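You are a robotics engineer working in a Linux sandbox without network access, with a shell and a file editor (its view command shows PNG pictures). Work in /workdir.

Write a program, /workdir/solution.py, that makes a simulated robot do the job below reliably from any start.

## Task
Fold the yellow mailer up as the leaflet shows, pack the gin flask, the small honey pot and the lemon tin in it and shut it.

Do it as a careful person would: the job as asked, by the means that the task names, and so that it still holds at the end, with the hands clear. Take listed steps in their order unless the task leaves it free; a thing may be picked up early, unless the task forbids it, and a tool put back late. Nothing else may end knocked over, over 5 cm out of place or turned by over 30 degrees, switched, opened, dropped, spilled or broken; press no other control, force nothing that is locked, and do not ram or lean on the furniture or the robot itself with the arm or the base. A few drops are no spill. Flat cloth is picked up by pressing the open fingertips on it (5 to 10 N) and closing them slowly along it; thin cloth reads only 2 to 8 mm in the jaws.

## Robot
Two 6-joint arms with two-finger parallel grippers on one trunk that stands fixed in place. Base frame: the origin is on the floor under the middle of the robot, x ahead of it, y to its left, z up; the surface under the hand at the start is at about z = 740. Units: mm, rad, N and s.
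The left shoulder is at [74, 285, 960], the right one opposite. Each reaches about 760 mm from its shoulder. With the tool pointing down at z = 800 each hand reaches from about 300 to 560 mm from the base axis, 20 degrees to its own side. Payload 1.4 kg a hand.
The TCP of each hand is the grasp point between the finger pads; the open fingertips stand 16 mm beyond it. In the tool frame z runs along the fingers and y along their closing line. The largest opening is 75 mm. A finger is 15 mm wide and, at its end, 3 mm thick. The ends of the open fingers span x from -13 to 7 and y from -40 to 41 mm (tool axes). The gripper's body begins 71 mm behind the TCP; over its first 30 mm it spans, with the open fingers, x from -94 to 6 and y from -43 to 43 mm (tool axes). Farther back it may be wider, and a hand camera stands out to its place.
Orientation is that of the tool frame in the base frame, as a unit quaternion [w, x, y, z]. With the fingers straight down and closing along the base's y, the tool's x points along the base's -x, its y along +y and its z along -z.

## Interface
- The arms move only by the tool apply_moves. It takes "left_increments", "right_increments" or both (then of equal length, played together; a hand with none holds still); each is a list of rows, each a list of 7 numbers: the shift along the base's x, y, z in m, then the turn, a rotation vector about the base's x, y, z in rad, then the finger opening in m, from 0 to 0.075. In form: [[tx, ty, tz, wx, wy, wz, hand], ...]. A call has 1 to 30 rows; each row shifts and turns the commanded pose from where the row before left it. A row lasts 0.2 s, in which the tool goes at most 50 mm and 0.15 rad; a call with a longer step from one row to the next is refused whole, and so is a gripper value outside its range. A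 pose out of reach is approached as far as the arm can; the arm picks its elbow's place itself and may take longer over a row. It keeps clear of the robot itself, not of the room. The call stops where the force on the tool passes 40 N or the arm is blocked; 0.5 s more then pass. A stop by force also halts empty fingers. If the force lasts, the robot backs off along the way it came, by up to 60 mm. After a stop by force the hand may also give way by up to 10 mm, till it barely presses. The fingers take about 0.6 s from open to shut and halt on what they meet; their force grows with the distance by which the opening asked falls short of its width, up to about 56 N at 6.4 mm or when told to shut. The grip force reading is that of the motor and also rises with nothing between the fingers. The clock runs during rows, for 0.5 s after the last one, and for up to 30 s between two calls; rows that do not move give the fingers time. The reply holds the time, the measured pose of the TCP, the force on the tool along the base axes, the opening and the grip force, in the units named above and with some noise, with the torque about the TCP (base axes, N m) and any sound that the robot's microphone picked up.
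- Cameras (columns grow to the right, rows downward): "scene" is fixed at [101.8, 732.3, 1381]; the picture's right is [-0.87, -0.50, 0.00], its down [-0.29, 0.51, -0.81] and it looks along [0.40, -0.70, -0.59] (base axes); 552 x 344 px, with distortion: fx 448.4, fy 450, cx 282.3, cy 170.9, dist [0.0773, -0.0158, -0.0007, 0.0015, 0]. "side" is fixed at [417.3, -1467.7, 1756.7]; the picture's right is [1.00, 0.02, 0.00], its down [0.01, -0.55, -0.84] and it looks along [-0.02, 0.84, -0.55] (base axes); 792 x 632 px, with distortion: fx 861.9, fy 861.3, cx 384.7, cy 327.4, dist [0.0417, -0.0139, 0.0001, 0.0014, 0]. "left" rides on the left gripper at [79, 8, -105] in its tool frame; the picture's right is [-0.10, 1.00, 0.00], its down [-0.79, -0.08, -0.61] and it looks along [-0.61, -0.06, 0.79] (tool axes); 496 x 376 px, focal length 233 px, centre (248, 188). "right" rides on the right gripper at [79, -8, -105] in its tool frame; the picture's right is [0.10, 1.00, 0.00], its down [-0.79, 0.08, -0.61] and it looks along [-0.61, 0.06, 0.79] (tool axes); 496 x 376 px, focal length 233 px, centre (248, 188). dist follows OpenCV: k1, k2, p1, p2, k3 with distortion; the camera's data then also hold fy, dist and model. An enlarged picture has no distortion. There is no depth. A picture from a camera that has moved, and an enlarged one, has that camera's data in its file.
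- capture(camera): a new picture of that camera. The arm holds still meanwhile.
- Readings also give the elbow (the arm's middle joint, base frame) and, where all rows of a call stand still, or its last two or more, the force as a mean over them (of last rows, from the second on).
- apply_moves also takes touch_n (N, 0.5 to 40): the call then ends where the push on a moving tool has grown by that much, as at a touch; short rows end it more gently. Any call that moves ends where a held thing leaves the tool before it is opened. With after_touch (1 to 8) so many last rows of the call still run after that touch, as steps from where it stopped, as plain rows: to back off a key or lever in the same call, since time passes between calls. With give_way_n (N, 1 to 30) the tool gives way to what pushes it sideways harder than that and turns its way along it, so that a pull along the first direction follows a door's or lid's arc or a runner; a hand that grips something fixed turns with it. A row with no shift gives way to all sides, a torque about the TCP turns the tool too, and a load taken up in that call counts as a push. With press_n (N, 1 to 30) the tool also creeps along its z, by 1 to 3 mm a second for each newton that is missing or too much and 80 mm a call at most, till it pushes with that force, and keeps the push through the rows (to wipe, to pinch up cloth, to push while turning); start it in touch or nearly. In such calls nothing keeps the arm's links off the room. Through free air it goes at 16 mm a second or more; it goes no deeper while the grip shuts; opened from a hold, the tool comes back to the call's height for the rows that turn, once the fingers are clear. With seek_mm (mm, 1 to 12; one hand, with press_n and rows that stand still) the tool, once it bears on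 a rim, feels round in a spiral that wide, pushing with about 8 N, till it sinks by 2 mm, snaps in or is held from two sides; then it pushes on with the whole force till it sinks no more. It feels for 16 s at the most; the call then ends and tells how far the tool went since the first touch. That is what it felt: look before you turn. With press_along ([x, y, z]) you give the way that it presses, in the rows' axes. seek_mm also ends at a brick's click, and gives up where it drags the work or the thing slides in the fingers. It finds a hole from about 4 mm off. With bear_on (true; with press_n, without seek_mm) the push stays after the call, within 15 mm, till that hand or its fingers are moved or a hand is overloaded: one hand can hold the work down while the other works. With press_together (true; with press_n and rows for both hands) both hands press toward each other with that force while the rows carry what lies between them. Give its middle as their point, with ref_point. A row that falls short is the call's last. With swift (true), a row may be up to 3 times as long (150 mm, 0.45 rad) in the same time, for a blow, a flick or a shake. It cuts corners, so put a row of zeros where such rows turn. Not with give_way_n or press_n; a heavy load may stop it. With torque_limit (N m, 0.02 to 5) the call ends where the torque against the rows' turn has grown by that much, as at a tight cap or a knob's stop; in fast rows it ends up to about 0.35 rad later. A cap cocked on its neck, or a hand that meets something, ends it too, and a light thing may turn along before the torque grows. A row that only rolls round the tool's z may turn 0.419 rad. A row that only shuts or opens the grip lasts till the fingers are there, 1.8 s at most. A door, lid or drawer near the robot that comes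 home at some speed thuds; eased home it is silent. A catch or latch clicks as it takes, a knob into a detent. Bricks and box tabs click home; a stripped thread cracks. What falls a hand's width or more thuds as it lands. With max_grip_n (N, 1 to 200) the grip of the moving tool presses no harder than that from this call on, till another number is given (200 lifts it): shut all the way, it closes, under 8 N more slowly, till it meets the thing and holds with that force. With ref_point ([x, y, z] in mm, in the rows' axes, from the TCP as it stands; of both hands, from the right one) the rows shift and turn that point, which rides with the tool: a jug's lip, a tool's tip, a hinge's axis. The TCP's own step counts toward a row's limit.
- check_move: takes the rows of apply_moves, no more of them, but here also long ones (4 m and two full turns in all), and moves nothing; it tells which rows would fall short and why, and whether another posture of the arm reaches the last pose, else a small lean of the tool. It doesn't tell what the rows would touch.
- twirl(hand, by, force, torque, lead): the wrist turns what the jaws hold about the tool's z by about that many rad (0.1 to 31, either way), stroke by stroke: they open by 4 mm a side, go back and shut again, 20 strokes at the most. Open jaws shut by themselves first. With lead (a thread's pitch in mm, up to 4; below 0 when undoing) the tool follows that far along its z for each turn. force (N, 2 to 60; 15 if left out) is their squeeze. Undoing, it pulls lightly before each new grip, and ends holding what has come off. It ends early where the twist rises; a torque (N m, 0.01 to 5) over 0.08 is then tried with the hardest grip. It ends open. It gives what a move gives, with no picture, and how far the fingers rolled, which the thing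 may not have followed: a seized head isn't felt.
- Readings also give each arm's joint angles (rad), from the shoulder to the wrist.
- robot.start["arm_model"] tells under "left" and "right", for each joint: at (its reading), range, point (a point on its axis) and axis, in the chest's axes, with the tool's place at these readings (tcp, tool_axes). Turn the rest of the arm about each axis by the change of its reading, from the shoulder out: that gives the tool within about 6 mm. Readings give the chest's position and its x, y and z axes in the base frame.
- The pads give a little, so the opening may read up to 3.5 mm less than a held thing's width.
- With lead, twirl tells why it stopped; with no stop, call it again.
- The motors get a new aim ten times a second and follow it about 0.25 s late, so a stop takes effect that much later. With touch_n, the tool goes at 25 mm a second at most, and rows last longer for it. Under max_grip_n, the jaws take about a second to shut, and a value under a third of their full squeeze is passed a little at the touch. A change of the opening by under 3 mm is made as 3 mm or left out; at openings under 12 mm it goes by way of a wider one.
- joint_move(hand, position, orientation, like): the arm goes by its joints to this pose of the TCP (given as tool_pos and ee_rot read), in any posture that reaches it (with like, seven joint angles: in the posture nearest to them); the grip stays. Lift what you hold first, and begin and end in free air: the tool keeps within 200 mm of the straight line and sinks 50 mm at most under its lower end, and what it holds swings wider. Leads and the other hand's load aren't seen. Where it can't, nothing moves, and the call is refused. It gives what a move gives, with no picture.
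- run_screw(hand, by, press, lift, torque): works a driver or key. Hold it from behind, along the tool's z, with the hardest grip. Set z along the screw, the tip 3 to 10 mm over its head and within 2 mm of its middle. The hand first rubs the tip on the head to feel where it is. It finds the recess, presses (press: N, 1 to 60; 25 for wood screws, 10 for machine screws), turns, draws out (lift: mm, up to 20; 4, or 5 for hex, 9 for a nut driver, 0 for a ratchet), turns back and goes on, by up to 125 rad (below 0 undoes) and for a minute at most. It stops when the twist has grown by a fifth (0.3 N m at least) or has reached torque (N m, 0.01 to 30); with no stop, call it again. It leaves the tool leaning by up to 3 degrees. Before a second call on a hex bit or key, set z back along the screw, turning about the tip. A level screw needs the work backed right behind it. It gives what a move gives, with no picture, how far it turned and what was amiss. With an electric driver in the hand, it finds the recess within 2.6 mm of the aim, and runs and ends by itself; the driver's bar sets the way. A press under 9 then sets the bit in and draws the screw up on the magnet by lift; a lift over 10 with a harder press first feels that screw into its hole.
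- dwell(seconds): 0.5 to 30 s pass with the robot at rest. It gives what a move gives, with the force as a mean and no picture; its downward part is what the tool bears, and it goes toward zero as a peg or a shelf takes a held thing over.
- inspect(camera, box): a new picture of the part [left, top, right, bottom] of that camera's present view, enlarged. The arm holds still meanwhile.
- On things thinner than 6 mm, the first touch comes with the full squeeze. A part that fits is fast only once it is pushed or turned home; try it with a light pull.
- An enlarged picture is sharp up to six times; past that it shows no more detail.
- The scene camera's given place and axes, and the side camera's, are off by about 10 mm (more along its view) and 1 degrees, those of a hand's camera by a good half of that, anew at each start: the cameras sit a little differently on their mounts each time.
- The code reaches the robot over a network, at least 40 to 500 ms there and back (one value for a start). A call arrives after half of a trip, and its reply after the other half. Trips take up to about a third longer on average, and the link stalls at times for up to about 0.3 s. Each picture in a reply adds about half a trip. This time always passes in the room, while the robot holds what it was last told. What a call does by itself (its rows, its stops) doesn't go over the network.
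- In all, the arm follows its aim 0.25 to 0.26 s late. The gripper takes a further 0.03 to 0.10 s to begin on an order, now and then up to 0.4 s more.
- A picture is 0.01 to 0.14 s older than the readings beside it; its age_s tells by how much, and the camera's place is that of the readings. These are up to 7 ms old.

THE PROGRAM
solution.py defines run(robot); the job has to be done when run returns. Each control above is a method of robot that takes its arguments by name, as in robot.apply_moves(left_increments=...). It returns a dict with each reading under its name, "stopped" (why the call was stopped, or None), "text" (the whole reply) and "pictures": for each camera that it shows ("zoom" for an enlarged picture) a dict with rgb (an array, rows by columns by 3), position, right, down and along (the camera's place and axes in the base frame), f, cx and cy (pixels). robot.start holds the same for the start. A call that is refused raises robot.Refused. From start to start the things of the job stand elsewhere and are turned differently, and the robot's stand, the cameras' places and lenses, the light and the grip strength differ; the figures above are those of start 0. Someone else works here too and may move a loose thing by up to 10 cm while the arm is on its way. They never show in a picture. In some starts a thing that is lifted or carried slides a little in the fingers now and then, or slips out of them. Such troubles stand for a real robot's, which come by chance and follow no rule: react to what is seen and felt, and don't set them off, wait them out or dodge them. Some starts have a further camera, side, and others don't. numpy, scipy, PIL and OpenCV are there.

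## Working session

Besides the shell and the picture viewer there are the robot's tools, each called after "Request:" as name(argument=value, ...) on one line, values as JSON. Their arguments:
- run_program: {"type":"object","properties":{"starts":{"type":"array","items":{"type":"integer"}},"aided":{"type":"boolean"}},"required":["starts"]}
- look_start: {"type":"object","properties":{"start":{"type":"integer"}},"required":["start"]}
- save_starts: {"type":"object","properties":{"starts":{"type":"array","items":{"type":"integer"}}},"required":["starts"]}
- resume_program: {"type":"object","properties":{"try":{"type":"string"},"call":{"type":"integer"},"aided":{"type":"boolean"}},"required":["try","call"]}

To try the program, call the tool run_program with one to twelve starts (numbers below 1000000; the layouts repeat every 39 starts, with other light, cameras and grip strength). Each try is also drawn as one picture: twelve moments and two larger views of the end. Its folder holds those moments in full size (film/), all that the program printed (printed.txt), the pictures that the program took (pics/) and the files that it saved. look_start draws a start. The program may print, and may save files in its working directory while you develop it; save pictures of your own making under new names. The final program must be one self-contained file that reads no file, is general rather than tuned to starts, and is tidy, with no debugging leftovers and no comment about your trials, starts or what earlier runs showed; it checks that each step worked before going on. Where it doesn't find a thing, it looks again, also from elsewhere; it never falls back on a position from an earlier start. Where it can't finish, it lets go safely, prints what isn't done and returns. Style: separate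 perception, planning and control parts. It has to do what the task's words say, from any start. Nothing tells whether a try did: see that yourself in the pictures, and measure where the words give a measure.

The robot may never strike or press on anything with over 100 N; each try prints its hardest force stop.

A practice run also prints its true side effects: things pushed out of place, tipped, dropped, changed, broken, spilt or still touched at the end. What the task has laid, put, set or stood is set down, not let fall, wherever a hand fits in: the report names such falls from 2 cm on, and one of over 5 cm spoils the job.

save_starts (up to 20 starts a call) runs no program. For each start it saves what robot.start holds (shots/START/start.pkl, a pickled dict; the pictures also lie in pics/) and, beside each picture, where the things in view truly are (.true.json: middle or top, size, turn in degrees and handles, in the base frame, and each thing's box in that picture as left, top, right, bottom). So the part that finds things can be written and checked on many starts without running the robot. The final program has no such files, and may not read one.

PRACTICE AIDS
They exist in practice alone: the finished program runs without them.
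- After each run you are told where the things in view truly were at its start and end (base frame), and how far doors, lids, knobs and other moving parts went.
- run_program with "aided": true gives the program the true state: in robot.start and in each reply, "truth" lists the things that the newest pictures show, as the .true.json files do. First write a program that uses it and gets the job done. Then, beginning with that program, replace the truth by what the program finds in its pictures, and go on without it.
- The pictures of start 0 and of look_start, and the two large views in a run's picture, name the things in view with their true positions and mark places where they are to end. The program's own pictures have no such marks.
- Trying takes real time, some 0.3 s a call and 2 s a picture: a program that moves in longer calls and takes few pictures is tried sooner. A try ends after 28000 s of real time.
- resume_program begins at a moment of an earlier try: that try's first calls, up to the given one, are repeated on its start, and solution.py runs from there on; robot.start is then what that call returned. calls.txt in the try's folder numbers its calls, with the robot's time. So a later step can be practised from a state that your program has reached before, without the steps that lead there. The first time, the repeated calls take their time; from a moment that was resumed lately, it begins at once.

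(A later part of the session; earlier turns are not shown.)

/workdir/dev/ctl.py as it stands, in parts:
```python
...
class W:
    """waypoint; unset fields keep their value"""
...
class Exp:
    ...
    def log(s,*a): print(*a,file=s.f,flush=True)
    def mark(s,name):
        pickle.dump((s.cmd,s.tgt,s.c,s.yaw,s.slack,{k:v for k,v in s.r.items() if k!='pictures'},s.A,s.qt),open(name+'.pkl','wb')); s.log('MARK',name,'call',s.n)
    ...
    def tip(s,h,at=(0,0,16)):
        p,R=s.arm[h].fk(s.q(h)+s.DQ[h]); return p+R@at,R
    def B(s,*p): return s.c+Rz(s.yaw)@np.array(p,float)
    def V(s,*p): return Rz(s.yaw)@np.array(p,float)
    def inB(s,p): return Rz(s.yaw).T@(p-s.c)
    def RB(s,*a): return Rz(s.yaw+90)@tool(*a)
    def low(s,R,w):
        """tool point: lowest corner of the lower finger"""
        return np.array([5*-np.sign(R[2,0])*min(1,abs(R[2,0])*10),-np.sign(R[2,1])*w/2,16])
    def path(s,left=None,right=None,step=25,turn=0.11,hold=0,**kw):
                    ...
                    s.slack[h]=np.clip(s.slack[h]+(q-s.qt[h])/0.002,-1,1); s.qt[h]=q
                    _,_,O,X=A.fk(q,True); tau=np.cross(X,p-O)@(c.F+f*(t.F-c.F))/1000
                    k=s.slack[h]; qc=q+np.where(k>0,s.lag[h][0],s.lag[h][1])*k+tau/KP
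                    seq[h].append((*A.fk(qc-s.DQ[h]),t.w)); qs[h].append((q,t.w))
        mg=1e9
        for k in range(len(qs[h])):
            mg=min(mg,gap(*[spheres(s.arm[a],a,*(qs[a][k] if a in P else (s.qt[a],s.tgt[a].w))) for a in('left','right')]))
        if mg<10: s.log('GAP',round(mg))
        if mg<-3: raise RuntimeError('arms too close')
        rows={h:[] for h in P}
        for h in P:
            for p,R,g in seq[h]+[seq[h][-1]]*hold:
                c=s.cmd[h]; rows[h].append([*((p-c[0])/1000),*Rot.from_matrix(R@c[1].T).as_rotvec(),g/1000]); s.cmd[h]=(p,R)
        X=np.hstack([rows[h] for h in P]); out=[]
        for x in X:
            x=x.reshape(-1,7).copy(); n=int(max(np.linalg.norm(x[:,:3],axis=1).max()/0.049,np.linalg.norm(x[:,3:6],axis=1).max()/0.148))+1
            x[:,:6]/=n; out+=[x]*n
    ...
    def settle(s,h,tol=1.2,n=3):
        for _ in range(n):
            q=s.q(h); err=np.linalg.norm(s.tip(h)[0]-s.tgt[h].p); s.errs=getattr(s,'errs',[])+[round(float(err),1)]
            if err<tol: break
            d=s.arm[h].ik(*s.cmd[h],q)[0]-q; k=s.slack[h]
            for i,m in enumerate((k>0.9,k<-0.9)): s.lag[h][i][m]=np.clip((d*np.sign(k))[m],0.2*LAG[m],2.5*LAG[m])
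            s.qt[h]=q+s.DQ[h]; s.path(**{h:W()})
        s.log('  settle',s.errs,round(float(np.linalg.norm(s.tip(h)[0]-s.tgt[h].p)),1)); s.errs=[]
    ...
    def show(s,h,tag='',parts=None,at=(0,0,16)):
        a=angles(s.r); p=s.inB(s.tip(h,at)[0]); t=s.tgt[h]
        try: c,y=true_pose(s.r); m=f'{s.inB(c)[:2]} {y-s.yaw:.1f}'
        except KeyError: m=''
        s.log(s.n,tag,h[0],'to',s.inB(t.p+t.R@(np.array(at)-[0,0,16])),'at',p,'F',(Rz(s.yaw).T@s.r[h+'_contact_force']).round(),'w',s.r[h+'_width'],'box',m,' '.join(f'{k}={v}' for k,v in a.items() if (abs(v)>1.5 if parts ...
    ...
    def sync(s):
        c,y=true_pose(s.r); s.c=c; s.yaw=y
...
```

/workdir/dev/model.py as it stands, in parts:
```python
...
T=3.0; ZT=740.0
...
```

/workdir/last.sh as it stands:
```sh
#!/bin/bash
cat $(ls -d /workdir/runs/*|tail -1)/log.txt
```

Request:
resume_program(try="028_start0", call=2, aided=true)

```text
start 0: the program ran to its end; ended at 115 s after 95 calls; force stops 0; side effects: kit box is still touched; kit box back is still touched; picture: runs/042_start0/film.png
truly, at the start (base frame, mm): yellow mailer middle [398.0, -63.0, 741.0], turned -98.0 degrees; gin flask middle [425.0, 259.0, 751.0], turned 180.0 degrees; yellow mailer inside top [402.0, -63.0, 743.0], turned -98.0 degrees; small honey pot middle [303.0, -439.0, 756.0], turned 156.0 degrees; lemon tin middle [421.0, -387.0, 749.0], turned 136.0 degrees; yellow mailer left front ear middle [334.0, 62.0, 741.0], turned to -0.0 degrees (shut 90.0, open 0.0); yellow mailer front wall middle [317.0, -50.0, 741.0], turned to 0.0 degrees (shut 90.0, open 0.0); yellow mailer left outer wall middle [416.0, 59.0, 741.0], turned to -0.0 degrees (shut 90.0, open 0.0); yellow mailer left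 wall top middle [421.0, 91.0, 741.0], turned to 0.0 degrees (shut 90.0, open 0.0); yellow mailer right inner wall middle [371.0, -247.0, 741.0], turned to 0.0 degrees (shut 90.0, open 0.0); yellow mailer right wall top middle [376.0, -216.0, 741.0], turned to 0.0 degrees (shut 90.0, open 0.0); yellow mailer right front ear middle [301.0, -163.0, 741.0], turned to -0.0 degrees (shut 90.0, open 0.0); yellow mailer right outer wall middle [381.0, -184.0, 741.0], turned to -0.0 degrees (shut 90.0, open 0.0); yellow mailer left inner wall middle [426.0, 122.0, 741.0], turned to 0.0 degrees (shut 90.0, open 0.0); yellow mailer left back ear middle [496.0, 38.0, 741.0], turned to 0.0 degrees (shut 90.0, open 0.0); yellow mailer right back ear middle [463.0, -187.0, 741.0], turned to 0.0 degrees (shut 90.0, open 0.0)
truly, at the end (base frame, mm): yellow mailer middle [402.0, -64.0, 741.0], turned -97.0 degrees; gin flask middle [425.0, 259.0, 751.0], turned 180.0 degrees; yellow mailer inside top [406.0, -65.0, 743.0], turned -97.0 degrees; small honey pot middle [303.0, -439.0, 756.0], turned 156.0 degrees; lemon tin middle [421.0, -387.0, 749.0], turned 136.0 degrees; yellow mailer right front ear middle [306.0, -167.0, 742.0], turned to -0.0 degrees (shut 90.0, open 0.0); yellow mailer left outer wall middle [417.0, 57.0, 742.0], turned to 0.0 degrees (shut 90.0, open 0.0); yellow mailer front wall middle [320.0, -54.0, 742.0], turned to 1.0 degrees (shut 90.0, open 0.0); yellow mailer left back ear middle [497.0, 38.0, 742.0], turned to 0.1 degrees (shut 90.0, open 0.0); yellow mailer back wall middle [484.0, -75.0, 741.0], turned to 0.0 degrees (shut 90.0, open 0.0); yellow mailer left wall top middle [421.0, 90.0, 742.0], turned to -0.0 degrees (shut 90.0, open 0.0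); yellow mailer right outer wall middle [386.0, -186.0, 742.0], turned to 0.0 degrees (shut 90.0, open 0.0); yellow mailer left front ear middle [335.0, 59.0, 742.0], turned to 0.0 degrees (shut 90.0, open 0.0); yellow mailer right wall top middle [382.0, -218.0, 742.0], turned to -0.0 degrees (shut 90.0, open 0.0); yellow mailer left inner wall middle [425.0, 121.0, 742.0], turned to -0.0 degrees (shut 90.0, open 0.0); yellow mailer right inner wall middle [378.0, -249.0, 742.0], turned to -0.0 degrees (shut 90.0, open 0.0)
truly, parts that move: yellow mailer left front ear turns from 90 (shut) to 0 (open) degrees: -0 at the start, -0 to -0 on the way, 0 at the end; yellow mailer front wall turns from 90 (shut) to 0 (open) degrees: 0 at the start, 0 to 9.3 on the way, 1 at the end; yellow mailer left outer wall turns from 90 (shut) to 0 (open) degrees: -0 at the start, -0 to -0 on the way, 0 at the end; yellow mailer left wall top turns from 90 (shut) to 0 (open) degrees: 0 at the start, 0 to 0 on the way, -0 at the end; yellow mailer right inner wall turns from 90 (shut) to 0 (open) degrees: 0 at the start, 0 to 0 on the way, -0 at the end; yellow mailer right wall top turns from 90 (shut) to 0 (open) degrees: 0 at the start, 0 to 0 on the way, -0 at the end; yellow mailer right front ear turns from 90 (shut) to 0 (open) degrees: -0 at the start, -0 to -0 on the way, -0 at the end; yellow mailer right outer wall turns from 90 (shut) to 0 (open) degrees: -0 at the start, -0 to 0.1 on the way, 0 at the end
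```

```bash
cd /workdir; ./last.sh | grep -v settle
```

```text
4 (6, 0, 5, np.float64(-0.7)) r to [  72. -111.   -1.] at [  74.8 -109.1   -0.8] F [ 4. -9.  4.] w 60.5 box [-0.1  1. ] 0.0 front=-0.0
     [(1.5, 1.1), (3.5, 3.3), (5.4, 5.3), (0.5, 10.8)]
14 (20, 0, 5, np.float64(0.1)) r to [  72. -111.   -1.] at [  72.6 -109.     0.7] F [ 3. -5.  4.] w 30.4 box [0. 0.] 0.1 front=-0.0
     [(0.9, 2.1), (2.3, 3.7), (1.2, 12.9)]
23 (12, -7, 5, np.float64(0.1)) r to [  72. -111.   -1.] at [  70.4 -108.7    0.4] F [ 0. -4.  5.] w 36.6 box [0. 0.] 0.0 front=1.1
     [(1.6, 1.3), (3.2, 3.1), (4.8, 4.8), (5.3, 5.9), (0.6, 16.7)]
36 (12, 7, 5, np.float64(-0.5)) r to [  72. -111.   -1.] at [  73.4 -108.8   -0.3] F [ 4. -7.  4.] w 36.6 box [0. 0.] 0.0 front=0.6
     [(0.6, 2.0), (0.4, 12.4)]
47 (6, -7, 5, np.float64(-0.2)) r to [  72. -111.   -1.] at [  74.3 -109.5   -0. ] F [ 4. -8.  6.] w 60.5 box [0. 0.] 0.0 front=0.4
     [(0.4, 2.4), (0.2, 6.4)]
57 (6, 7, 5, np.float64(-1.2)) r to [  72. -111.   -1.] at [  73.6 -108.6   -1.1] F [ 0. -6.  7.] w 60.5 box [0. 0.] 0.0 front=0.2
     [(1.8, 1.3), (4.2, 3.6), (6.0, 5.3), (0.5, 10.1)]
67 (12, 0, 3, np.float64(-0.5)) r to [  72. -111.   -1.] at [  73.  -111.3   -0.1] F [ 1. -5.  6.] w 36.3 box [0. 0.] 0.0 front=0.5
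     [(0.9, 0.7), (3.2, 3.0), (0.9, 9.9)]
77 (28, 0, 5, np.float64(0.9)) r to [  72. -111.   -1.] at [  70.2 -109.     1.4] F [ 4. -7.  8.] w 30.4 box [0. 0.] 0.1 front=0.7
     [(1.0, 2.3), (3.1, 4.6), (0.9, 15.2)]
GAP 5
GAP 10
86 (4, 0, 5, np.float64(-1.0)) r to [  72. -111.   -1.] at [  72.9 -110.1   -0.9] F [ 2. -7.  4.] w 75.0 box [0. 0.] 0.0 front=0.9
GAP 10
GAP 8
GAP 7
GAP 5
GAP 4
GAP 1
     [(2.1, 0.8), (3.3, 1.9), (5.8, 4.7), (7.8, 6.5), (9.3, 8.5)]
GAP 3
GAP 8
```

```bash
cd /workdir
cat > solution.py <<'E'
import sys; sys.path.insert(0,'/workdir/dev')
from ctl import *
@guard
def run(robot):
    e=Exp(robot,'028_start0/held'); B=e.B; V=e.V; P=['front']; X=80
    def arc(t,r,f=0): t=np.radians(t); u=np.array([0,-np.cos(t),np.sin(t)]); return W(B(X,-54,0)+V(*u)*r,F=-V(*u)*f,at=a)
    for roll,pitch,yaw,F,w in((0,0,0,6,0),(8,0,0,6,0),(-6,0,0,6,20),(4,4,8,5,75),(4,-4,-8,5,75),(2.5,0,0,5,75),(4,0,0,9,75)):
        R=e.RB(90+yaw,pitch,-roll); a=np.array([5*np.sign(pitch),e.low(e.RB(90,0,-10),w)[1],16]); e.sync(); X=80
        if w<30: a[1]=-np.sign(e.low(e.RB(90,0,-10),10)[1])*(w/2+3); X=70
        e.path(right=[W(B(X,-122,25),R,w,at=a,F=(0,0,0)),W(B(X,-115,6),at=a)],step=15); e.settle('right')
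        e.path(right=[W(B(X,-115,-1),at=a),W(F=V(0,0,-4))],step=3); z0=e.inB(e.tip('right',a)[0])[2]
        e.path(right=[W(B(X,-111,-1),at=a,F=V(0,min(F,6),-4)),W(F=V(0,F,-5))],step=2); e.show('right',(roll,pitch,yaw,F,round(float(z0),1)),P,at=a)
        e.path(right=W(F=V(0,F,0))); out=[]
        for t in(3,7,11,15)+((19,24,30) if F>8 else()):
            e.path(right=arc(t,57,F),step=1); out.append((e.A['front'],round(float(e.inB(e.tip('right',a)[0])[2]),1)))
            if t>4 and e.A['front']<2: break
        e.log('    ',out)
        if e.A['front']>8 and F<8: e.path(right=arc(3,57,F),step=2)
        e.path(right=W(F=(0,0,0))); e.path(right=arc(10,75)); e.A={}
    e.show('right'); e.mark('end')
E
sed -i "s/if mg<-3: raise/if mg<-12: raise/" dev/ctl.py
```

```text
(no output)
```

Request:
resume_program(try="028_start0", call=2, aided=true)

```text
start 0: the program ran to its end; ended at 99 s after 77 calls; force stops 0; side effects: kit box is still touched; kit box back is still touched; picture: runs/043_start0/film.png
truly, at the start (base frame, mm): yellow mailer middle [398.0, -63.0, 741.0], turned -98.0 degrees; gin flask middle [425.0, 259.0, 751.0], turned 180.0 degrees; yellow mailer inside top [402.0, -63.0, 743.0], turned -98.0 degrees; small honey pot middle [303.0, -439.0, 756.0], turned 156.0 degrees; lemon tin middle [421.0, -387.0, 749.0], turned 136.0 degrees; yellow mailer left front ear middle [334.0, 62.0, 741.0], turned to -0.0 degrees (shut 90.0, open 0.0); yellow mailer front wall middle [317.0, -50.0, 741.0], turned to 0.0 degrees (shut 90.0, open 0.0); yellow mailer left outer wall middle [416.0, 59.0, 741.0], turned to -0.0 degrees (shut 90.0, open 0.0); yellow mailer left wall top middle [421.0, 91.0, 741.0], turned to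 0.0 degrees (shut 90.0, open 0.0); yellow mailer right inner wall middle [371.0, -247.0, 741.0], turned to 0.0 degrees (shut 90.0, open 0.0); yellow mailer right wall top middle [376.0, -216.0, 741.0], turned to 0.0 degrees (shut 90.0, open 0.0); yellow mailer right front ear middle [301.0, -163.0, 741.0], turned to -0.0 degrees (shut 90.0, open 0.0); yellow mailer right outer wall middle [381.0, -184.0, 741.0], turned to -0.0 degrees (shut 90.0, open 0.0); yellow mailer left inner wall middle [426.0, 122.0, 741.0], turned to 0.0 degrees (shut 90.0, open 0.0); yellow mailer left back ear middle [496.0, 38.0, 741.0], turned to 0.0 degrees (shut 90.0, open 0.0); yellow mailer right back ear middle [463.0, -187.0, 741.0], turned to 0.0 degrees (shut 90.0, open 0.0)
truly, at the end (base frame, mm): yellow mailer middle [407.0, -66.0, 741.0], turned -94.0 degrees; gin flask middle [425.0, 259.0, 751.0], turned 180.0 degrees; yellow mailer inside top [411.0, -67.0, 743.0], turned -94.0 degrees; small honey pot middle [303.0, -439.0, 756.0], turned 156.0 degrees; lemon tin middle [421.0, -387.0, 749.0], turned 136.0 degrees; yellow mailer right front ear middle [317.0, -173.0, 742.0], turned to -0.0 degrees (shut 90.0, open 0.0); yellow mailer left outer wall middle [417.0, 56.0, 742.0], turned to 0.1 degrees (shut 90.0, open 0.0); yellow mailer front wall middle [325.0, -60.0, 742.0], turned to 0.0 degrees (shut 90.0, open 0.0); yellow mailer left back ear middle [497.0, 41.0, 742.0], turned to 0.1 degrees (shut 90.0, open 0.0); yellow mailer back wall middle [490.0, -73.0, 741.0], turned to 0.0 degrees (shut 90.0, open 0.0); yellow mailer left wall top middle [419.0, 88.0, 742.0], turned to -0.0 degrees (shut 90.0, open 0.0); yellow mailer right outer wall middle [398.0,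 -189.0, 742.0], turned to 0.2 degrees (shut 90.0, open 0.0); yellow mailer left front ear middle [335.0, 53.0, 742.0], turned to 0.0 degrees (shut 90.0, open 0.0); yellow mailer right wall top middle [396.0, -221.0, 742.0], turned to -0.0 degrees (shut 90.0, open 0.0); yellow mailer left inner wall middle [421.0, 120.0, 742.0], turned to -0.0 degrees (shut 90.0, open 0.0); yellow mailer right inner wall middle [393.0, -252.0, 742.0], turned to -0.0 degrees (shut 90.0, open 0.0)
truly, parts that move: yellow mailer left front ear turns from 90 (shut) to 0 (open) degrees: -0 at the start, -0 to -0 on the way, 0 at the end; yellow mailer front wall turns from 90 (shut) to 0 (open) degrees: 0 at the start, 0 to 9.7 on the way, 0 at the end; yellow mailer left outer wall turns from 90 (shut) to 0 (open) degrees: -0 at the start, -0 to 0.1 on the way, 0.1 at the end; yellow mailer left wall top turns from 90 (shut) to 0 (open) degrees: 0 at the start, 0 to 0 on the way, -0 at the end; yellow mailer right inner wall turns from 90 (shut) to 0 (open) degrees: 0 at the start, 0 to 0 on the way, -0 at the end; yellow mailer right wall top turns from 90 (shut) to 0 (open) degrees: 0 at the start, 0 to 0 on the way, -0 at the end; yellow mailer right front ear turns from 90 (shut) to 0 (open) degrees: -0 at the start, -0 to -0 on the way, -0 at the end; yellow mailer right outer wall turns from 90 (shut) to 0 (open) degrees: -0 at the start, -0 to 0.2 on the way, 0.2 at the end
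```

```bash
cd /workdir; ./last.sh | grep -v 'settle\|GAP'
```

```text
3 (0, 0, 0, 6, -1.2) r to [  70. -111.   -1.] at [  69.8 -107.9   -0.8] F [ 3. -8.  6.] w 0.0 box [-0.1  1. ] 0.1 front=-0.0
     [(3.1, 2.9), (0.6, 8.7)]
14 (8, 0, 0, 6, -0.2) r to [  70. -111.   -1.] at [  71.7 -108.6    0.1] F [ 2. -8.  6.] w 0.0 box [0. 0.] 0.0 front=0.5
     [(2.1, 2.6), (0.9, 14.6)]
25 (-6, 0, 0, 6, -1.1) r to [  70. -111.   -1.] at [  74.  -108.6   -1. ] F [ 3. -9.  6.] w 19.3 box [-0.1  1. ] 0.6 front=0.7
     [(3.9, 2.6), (5.9, 4.7), (8.6, 7.5), (9.7, 9.3)]
38 (4, 4, 8, 5, -1.2) r to [  80. -111.   -1.] at [  81.7 -110.8   -1.2] F [ 2. -7.  6.] w 75.0 box [0. 0.] -0.1 front=-0.0
     [(3.7, 3.0), (6.8, 7.0), (0.2, 11.8)]
47 (4, -4, -8, 5, -0.7) r to [  80. -111.   -1.] at [  80.9 -110.6   -0.8] F [ 1. -6.  4.] w 75.0 box [0. 0.] 0.0 front=0.2
     [(3.0, 2.6), (5.9, 5.5), (9.1, 8.7), (-0.0, 14.8)]
58 (2.5, 0, 0, 5, -1.2) r to [  80. -111.   -1.] at [  81.  -110.    -1.2] F [-1. -5.  4.] w 75.0 box [0. 0.] 0.0 front=-0.0
     [(3.0, 2.4), (5.5, 5.0), (0.2, 11.9)]
70 (4, 0, 0, 9, -1.1) r to [  80. -111.   -1.] at [  82.  -107.8   -1. ] F [  4. -12.   6.] w 75.0 box [-0.1  1. ] 0.2 front=0.1
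     [(4.5, 4.2), (7.2, 6.7), (9.0, 8.8), (0.0, 21.3)]
77  r to [ 80.4 -90.5  15.6] at [ 80.5 -87.2  17.3] F [-4.  4. -1.] w 75.0 box [0.6 4.1] 2.1 
MARK end call 77
```

```bash
cd /workdir
cat > solution.py <<'E'
import sys; sys.path.insert(0,'/workdir/dev')
from ctl import *
@guard
def run(robot):
    e=Exp(robot,'028_start0/held'); B=e.B; V=e.V; P=['front']; X=80
    def arc(t,r,f=0,R=None): t=np.radians(t); u=np.array([0,-np.cos(t),np.sin(t)]); return W(B(X,-54,0)+V(*u)*r,R,F=-V(*u)*f,at=a)
    def st(tag): e.log('    ',tag,e.A['front'],e.inB(e.tip('right',a)[0]),(Rz(e.yaw).T@e.r['right_contact_force']).round())
    for mode,roll,pitch,yaw,F,w in(('dwell',4,0,0,5,75),(3,4,0,0,5,75),(6,4,0,0,5,75),('rot',5,4,8,5,60),('rot2',5,-4,-8,5,60)):
        R=e.RB(90+yaw,pitch,-roll); a=np.array([5*np.sign(pitch),e.low(e.RB(90,0,-10),w)[1],16]); e.sync(); X=80
        e.path(right=[W(B(X,-122,25),R,w,at=a,F=(0,0,0)),W(B(X,-115,6),at=a)],step=15); e.settle('right')
        e.path(right=[W(B(X,-115,-1),at=a),W(F=V(0,0,-4))],step=3); z0=e.inB(e.tip('right',a)[0])[2]
        e.path(right=[W(B(X,-111,-1),at=a,F=V(0,min(F,6),-4)),W(F=V(0,F,-5))],step=2); e.show('right',(mode,round(float(z0),1)),P,at=a)
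        e.path(right=W(F=V(0,F,0))); st('unload')
        if mode=='dwell':
            e.path(right=arc(6,57,F),step=1); st(6)
            for T in(1,2,4,8): e.r=robot.dwell(seconds=T); e.n+=1; st(T)
        elif mode in(3,6):
            e.path(right=arc(16,57,F),step=mode); st(16)
        else:
            e.path(right=arc(6,57,F),step=1); st(6); k=1 if mode=='rot' else -1
            for p_,y_,r_ in((-8,8,8),(-20,8,15),(-20,-2,20),(-20,-8,20)):
                e.path(right=arc(6,57,F,e.RB(90+k*y_,k*p_,-r_)),turn=0.04); st((p_,y_,r_))
                if e.A['front']<2: break
            for t in (10,14,18,24,32,42):
                if e.A['front']<2: break
                e.path(right=arc(t,57,F),step=1.5); st(t)
        if 8<e.A['front']<16: e.path(right=arc(3,57,F),step=2)
        e.path(right=W(F=(0,0,0))); e.path(right=arc(10,75)); st('off')
        if e.A['front']>4: break
    e.show('right'); e.mark('end')
E
```

```text
(no output)
```

Request:
resume_program(try="028_start0", call=2, aided=true)

```text
start 0: the program ran to its end; ended at 10 s after 3 calls; force stops 1, the hardest at 42 N; side effects: kit box is still touched; kit box back is still touched; picture: runs/044_start0/film.png
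truly, at the start (base frame, mm): yellow mailer middle [398.0, -63.0, 741.0], turned -98.0 degrees; gin flask middle [425.0, 259.0, 751.0], turned 180.0 degrees; yellow mailer inside top [402.0, -63.0, 743.0], turned -98.0 degrees; small honey pot middle [303.0, -439.0, 756.0], turned 156.0 degrees; lemon tin middle [421.0, -387.0, 749.0], turned 136.0 degrees; yellow mailer left front ear middle [334.0, 62.0, 741.0], turned to -0.0 degrees (shut 90.0, open 0.0); yellow mailer front wall middle [317.0, -50.0, 741.0], turned to 0.0 degrees (shut 90.0, open 0.0); yellow mailer left outer wall middle [416.0, 59.0, 741.0], turned to -0.0 degrees (shut 90.0, open 0.0); yellow mailer left wall top middle [421.0, 91.0, 741.0], turned to 0.0 degrees (shut 90.0, open 0.0); yellow mailer right inner wall middle [371.0, -247.0, 741.0], turned to 0.0 degrees (shut 90.0, open 0.0); yellow mailer right wall top middle [376.0, -216.0, 741.0], turned to 0.0 degrees (shut 90.0, open 0.0); yellow mailer right front ear middle [301.0, -163.0, 741.0], turned to -0.0 degrees (shut 90.0, open 0.0); yellow mailer right outer wall middle [381.0, -184.0, 741.0], turned to -0.0 degrees (shut 90.0, open 0.0); yellow mailer left inner wall middle [426.0, 122.0, 741.0], turned to 0.0 degrees (shut 90.0, open 0.0); yellow mailer left back ear middle [496.0, 38.0, 741.0], turned to 0.0 degrees (shut 90.0, open 0.0); yellow mailer right back ear middle [463.0, -187.0, 741.0], turned to 0.0 degrees (shut 90.0, open 0.0)
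truly, at the end (base frame, mm): yellow mailer middle [400.0, -63.0, 742.0], turned -99.0 degrees; gin flask middle [425.0, 259.0, 751.0], turned 180.0 degrees; yellow mailer inside top [404.0, -63.0, 743.0], turned -99.0 degrees; small honey pot middle [303.0, -439.0, 756.0], turned 156.0 degrees; lemon tin middle [421.0, -387.0, 749.0], turned 136.0 degrees; yellow mailer left outer wall middle [418.0, 59.0, 742.0], turned to 0.1 degrees (shut 90.0, open 0.0); yellow mailer right front ear middle [302.0, -163.0, 742.0], turned to -0.0 degrees (shut 90.0, open 0.0); yellow mailer left back ear middle [497.0, 38.0, 742.0], turned to 0.1 degrees (shut 90.0, open 0.0); yellow mailer back wall middle [482.0, -75.0, 742.0], turned to 0.0 degrees (shut 90.0, open 0.0); yellow mailer front wall middle [318.0, -50.0, 742.0], turned to 0.0 degrees (shut 90.0, open 0.0); yellow mailer left wall top middle [423.0, 91.0, 742.0], turned to -0.0 degrees (shut 90.0, open 0.0); yellow mailer left front ear middle [336.0, 62.0, 742.0], turned to 0.0 degrees (shut 90.0, open 0.0); yellow mailer right outer wall middle [381.0, -184.0, 742.0], turned to 0.0 degrees (shut 90.0, open 0.0); yellow mailer left inner wall middle [427.0, 122.0, 742.0], turned to -0.0 degrees (shut 90.0, open 0.0); yellow mailer right wall top middle [377.0, -216.0, 742.0], turned to -0.0 degrees (shut 90.0, open 0.0); yellow mailer left lid wing middle [578.0, 15.0, 742.0], turned to 0.0 degrees (shut 90.0, open 0.0)
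truly, parts that move: yellow mailer left front ear turns from 90 (shut) to 0 (open) degrees: -0 at the start, -0 to -0 on the way, 0 at the end; yellow mailer front wall turns from 90 (shut) to 0 (open) degrees: 0 at the start, 0 to 0 on the way, 0 at the end; yellow mailer left outer wall turns from 90 (shut) to 0 (open) degrees: -0 at the start, -0 to 0.1 on the way, 0.1 at the end; yellow mailer left wall top turns from 90 (shut) to 0 (open) degrees: 0 at the start, 0 to 0 on the way, -0 at the end; yellow mailer right inner wall turns from 90 (shut) to 0 (open) degrees: 0 at the start, 0 to 0 on the way, 0 at the end; yellow mailer right wall top turns from 90 (shut) to 0 (open) degrees: 0 at the start, 0 to 0 on the way, -0 at the end; yellow mailer right front ear turns from 90 (shut) to 0 (open) degrees: -0 at the start, -0 to -0 on the way, -0 at the end; yellow mailer right outer wall turns from 90 (shut) to 0 (open) degrees: -0 at the start, -0 to -0 on the way, 0 at the end
ERR stopped
```

```bash
cd /workdir; ./last.sh | grep -v 'settle\|GAP'
```

```text
TEXT ['stops so far: 1, the hardest at 42 N', 'stopped in row 1 (right hand): the force on the tool passed its limit at 42 N (the readings are from after the stop) (hand on the other arm); the commanded pose is now the measured one']
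```

```bash
cd /workdir; ls; ls runs | tail -5; cat solution.py
```

```text
dev
last.sh
pics
runs
shots
solution.py
start0
v
040_start0
041_start0
042_start0
043_start0
044_start0
import sys; sys.path.insert(0,'/workdir/dev')
from ctl import *
@guard
def run(robot):
    e=Exp(robot,'028_start0/held'); B=e.B; V=e.V; P=['front']; X=80
    def arc(t,r,f=0,R=None): t=np.radians(t); u=np.array([0,-np.cos(t),np.sin(t)]); return W(B(X,-54,0)+V(*u)*r,R,F=-V(*u)*f,at=a)
    def st(tag): e.log('    ',tag,e.A['front'],e.inB(e.tip('right',a)[0]),(Rz(e.yaw).T@e.r['right_contact_force']).round())
    for mode,roll,pitch,yaw,F,w in(('dwell',4,0,0,5,75),(3,4,0,0,5,75),(6,4,0,0,5,75),('rot',5,4,8,5,60),('rot2',5,-4,-8,5,60)):
        R=e.RB(90+yaw,pitch,-roll); a=np.array([5*np.sign(pitch),e.low(e.RB(90,0,-10),w)[1],16]); e.sync(); X=80
        e.path(right=[W(B(X,-122,25),R,w,at=a,F=(0,0,0)),W(B(X,-115,6),at=a)],step=15); e.settle('right')
        e.path(right=[W(B(X,-115,-1),at=a),W(F=V(0,0,-4))],step=3); z0=e.inB(e.tip('right',a)[0])[2]
        e.path(right=[W(B(X,-111,-1),at=a,F=V(0,min(F,6),-4)),W(F=V(0,F,-5))],step=2); e.show('right',(mode,round(float(z0),1)),P,at=a)
        e.path(right=W(F=V(0,F,0))); st('unload')
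        if mode=='dwell':
            e.path(right=arc(6,57,F),step=1); st(6)
            for T in(1,2,4,8): e.r=robot.dwell(seconds=T); e.n+=1; st(T)
        elif mode in(3,6):
            e.path(right=arc(16,57,F),step=mode); st(16)
        else:
            e.path(right=arc(6,57,F),step=1); st(6); k=1 if mode=='rot' else -1
            for p_,y_,r_ in((-8,8,8),(-20,8,15),(-20,-2,20),(-20,-8,20)):
                e.path(right=arc(6,57,F,e.RB(90+k*y_,k*p_,-r_)),turn=0.04); st((p_,y_,r_))
                if e.A['front']<2: break
            for t in (10,14,18,24,32,42):
                if e.A['front']<2: break
                e.path(right=arc(t,57,F),step=1.5); st(t)
        if 8<e.A['front']<16: e.path(right=arc(3,57,F),step=2)
        e.path(right=W(F=(0,0,0))); e.path(right=arc(10,75)); st('off')
        if e.A['front']>4: break
    e.show('right'); e.mark('end')
```

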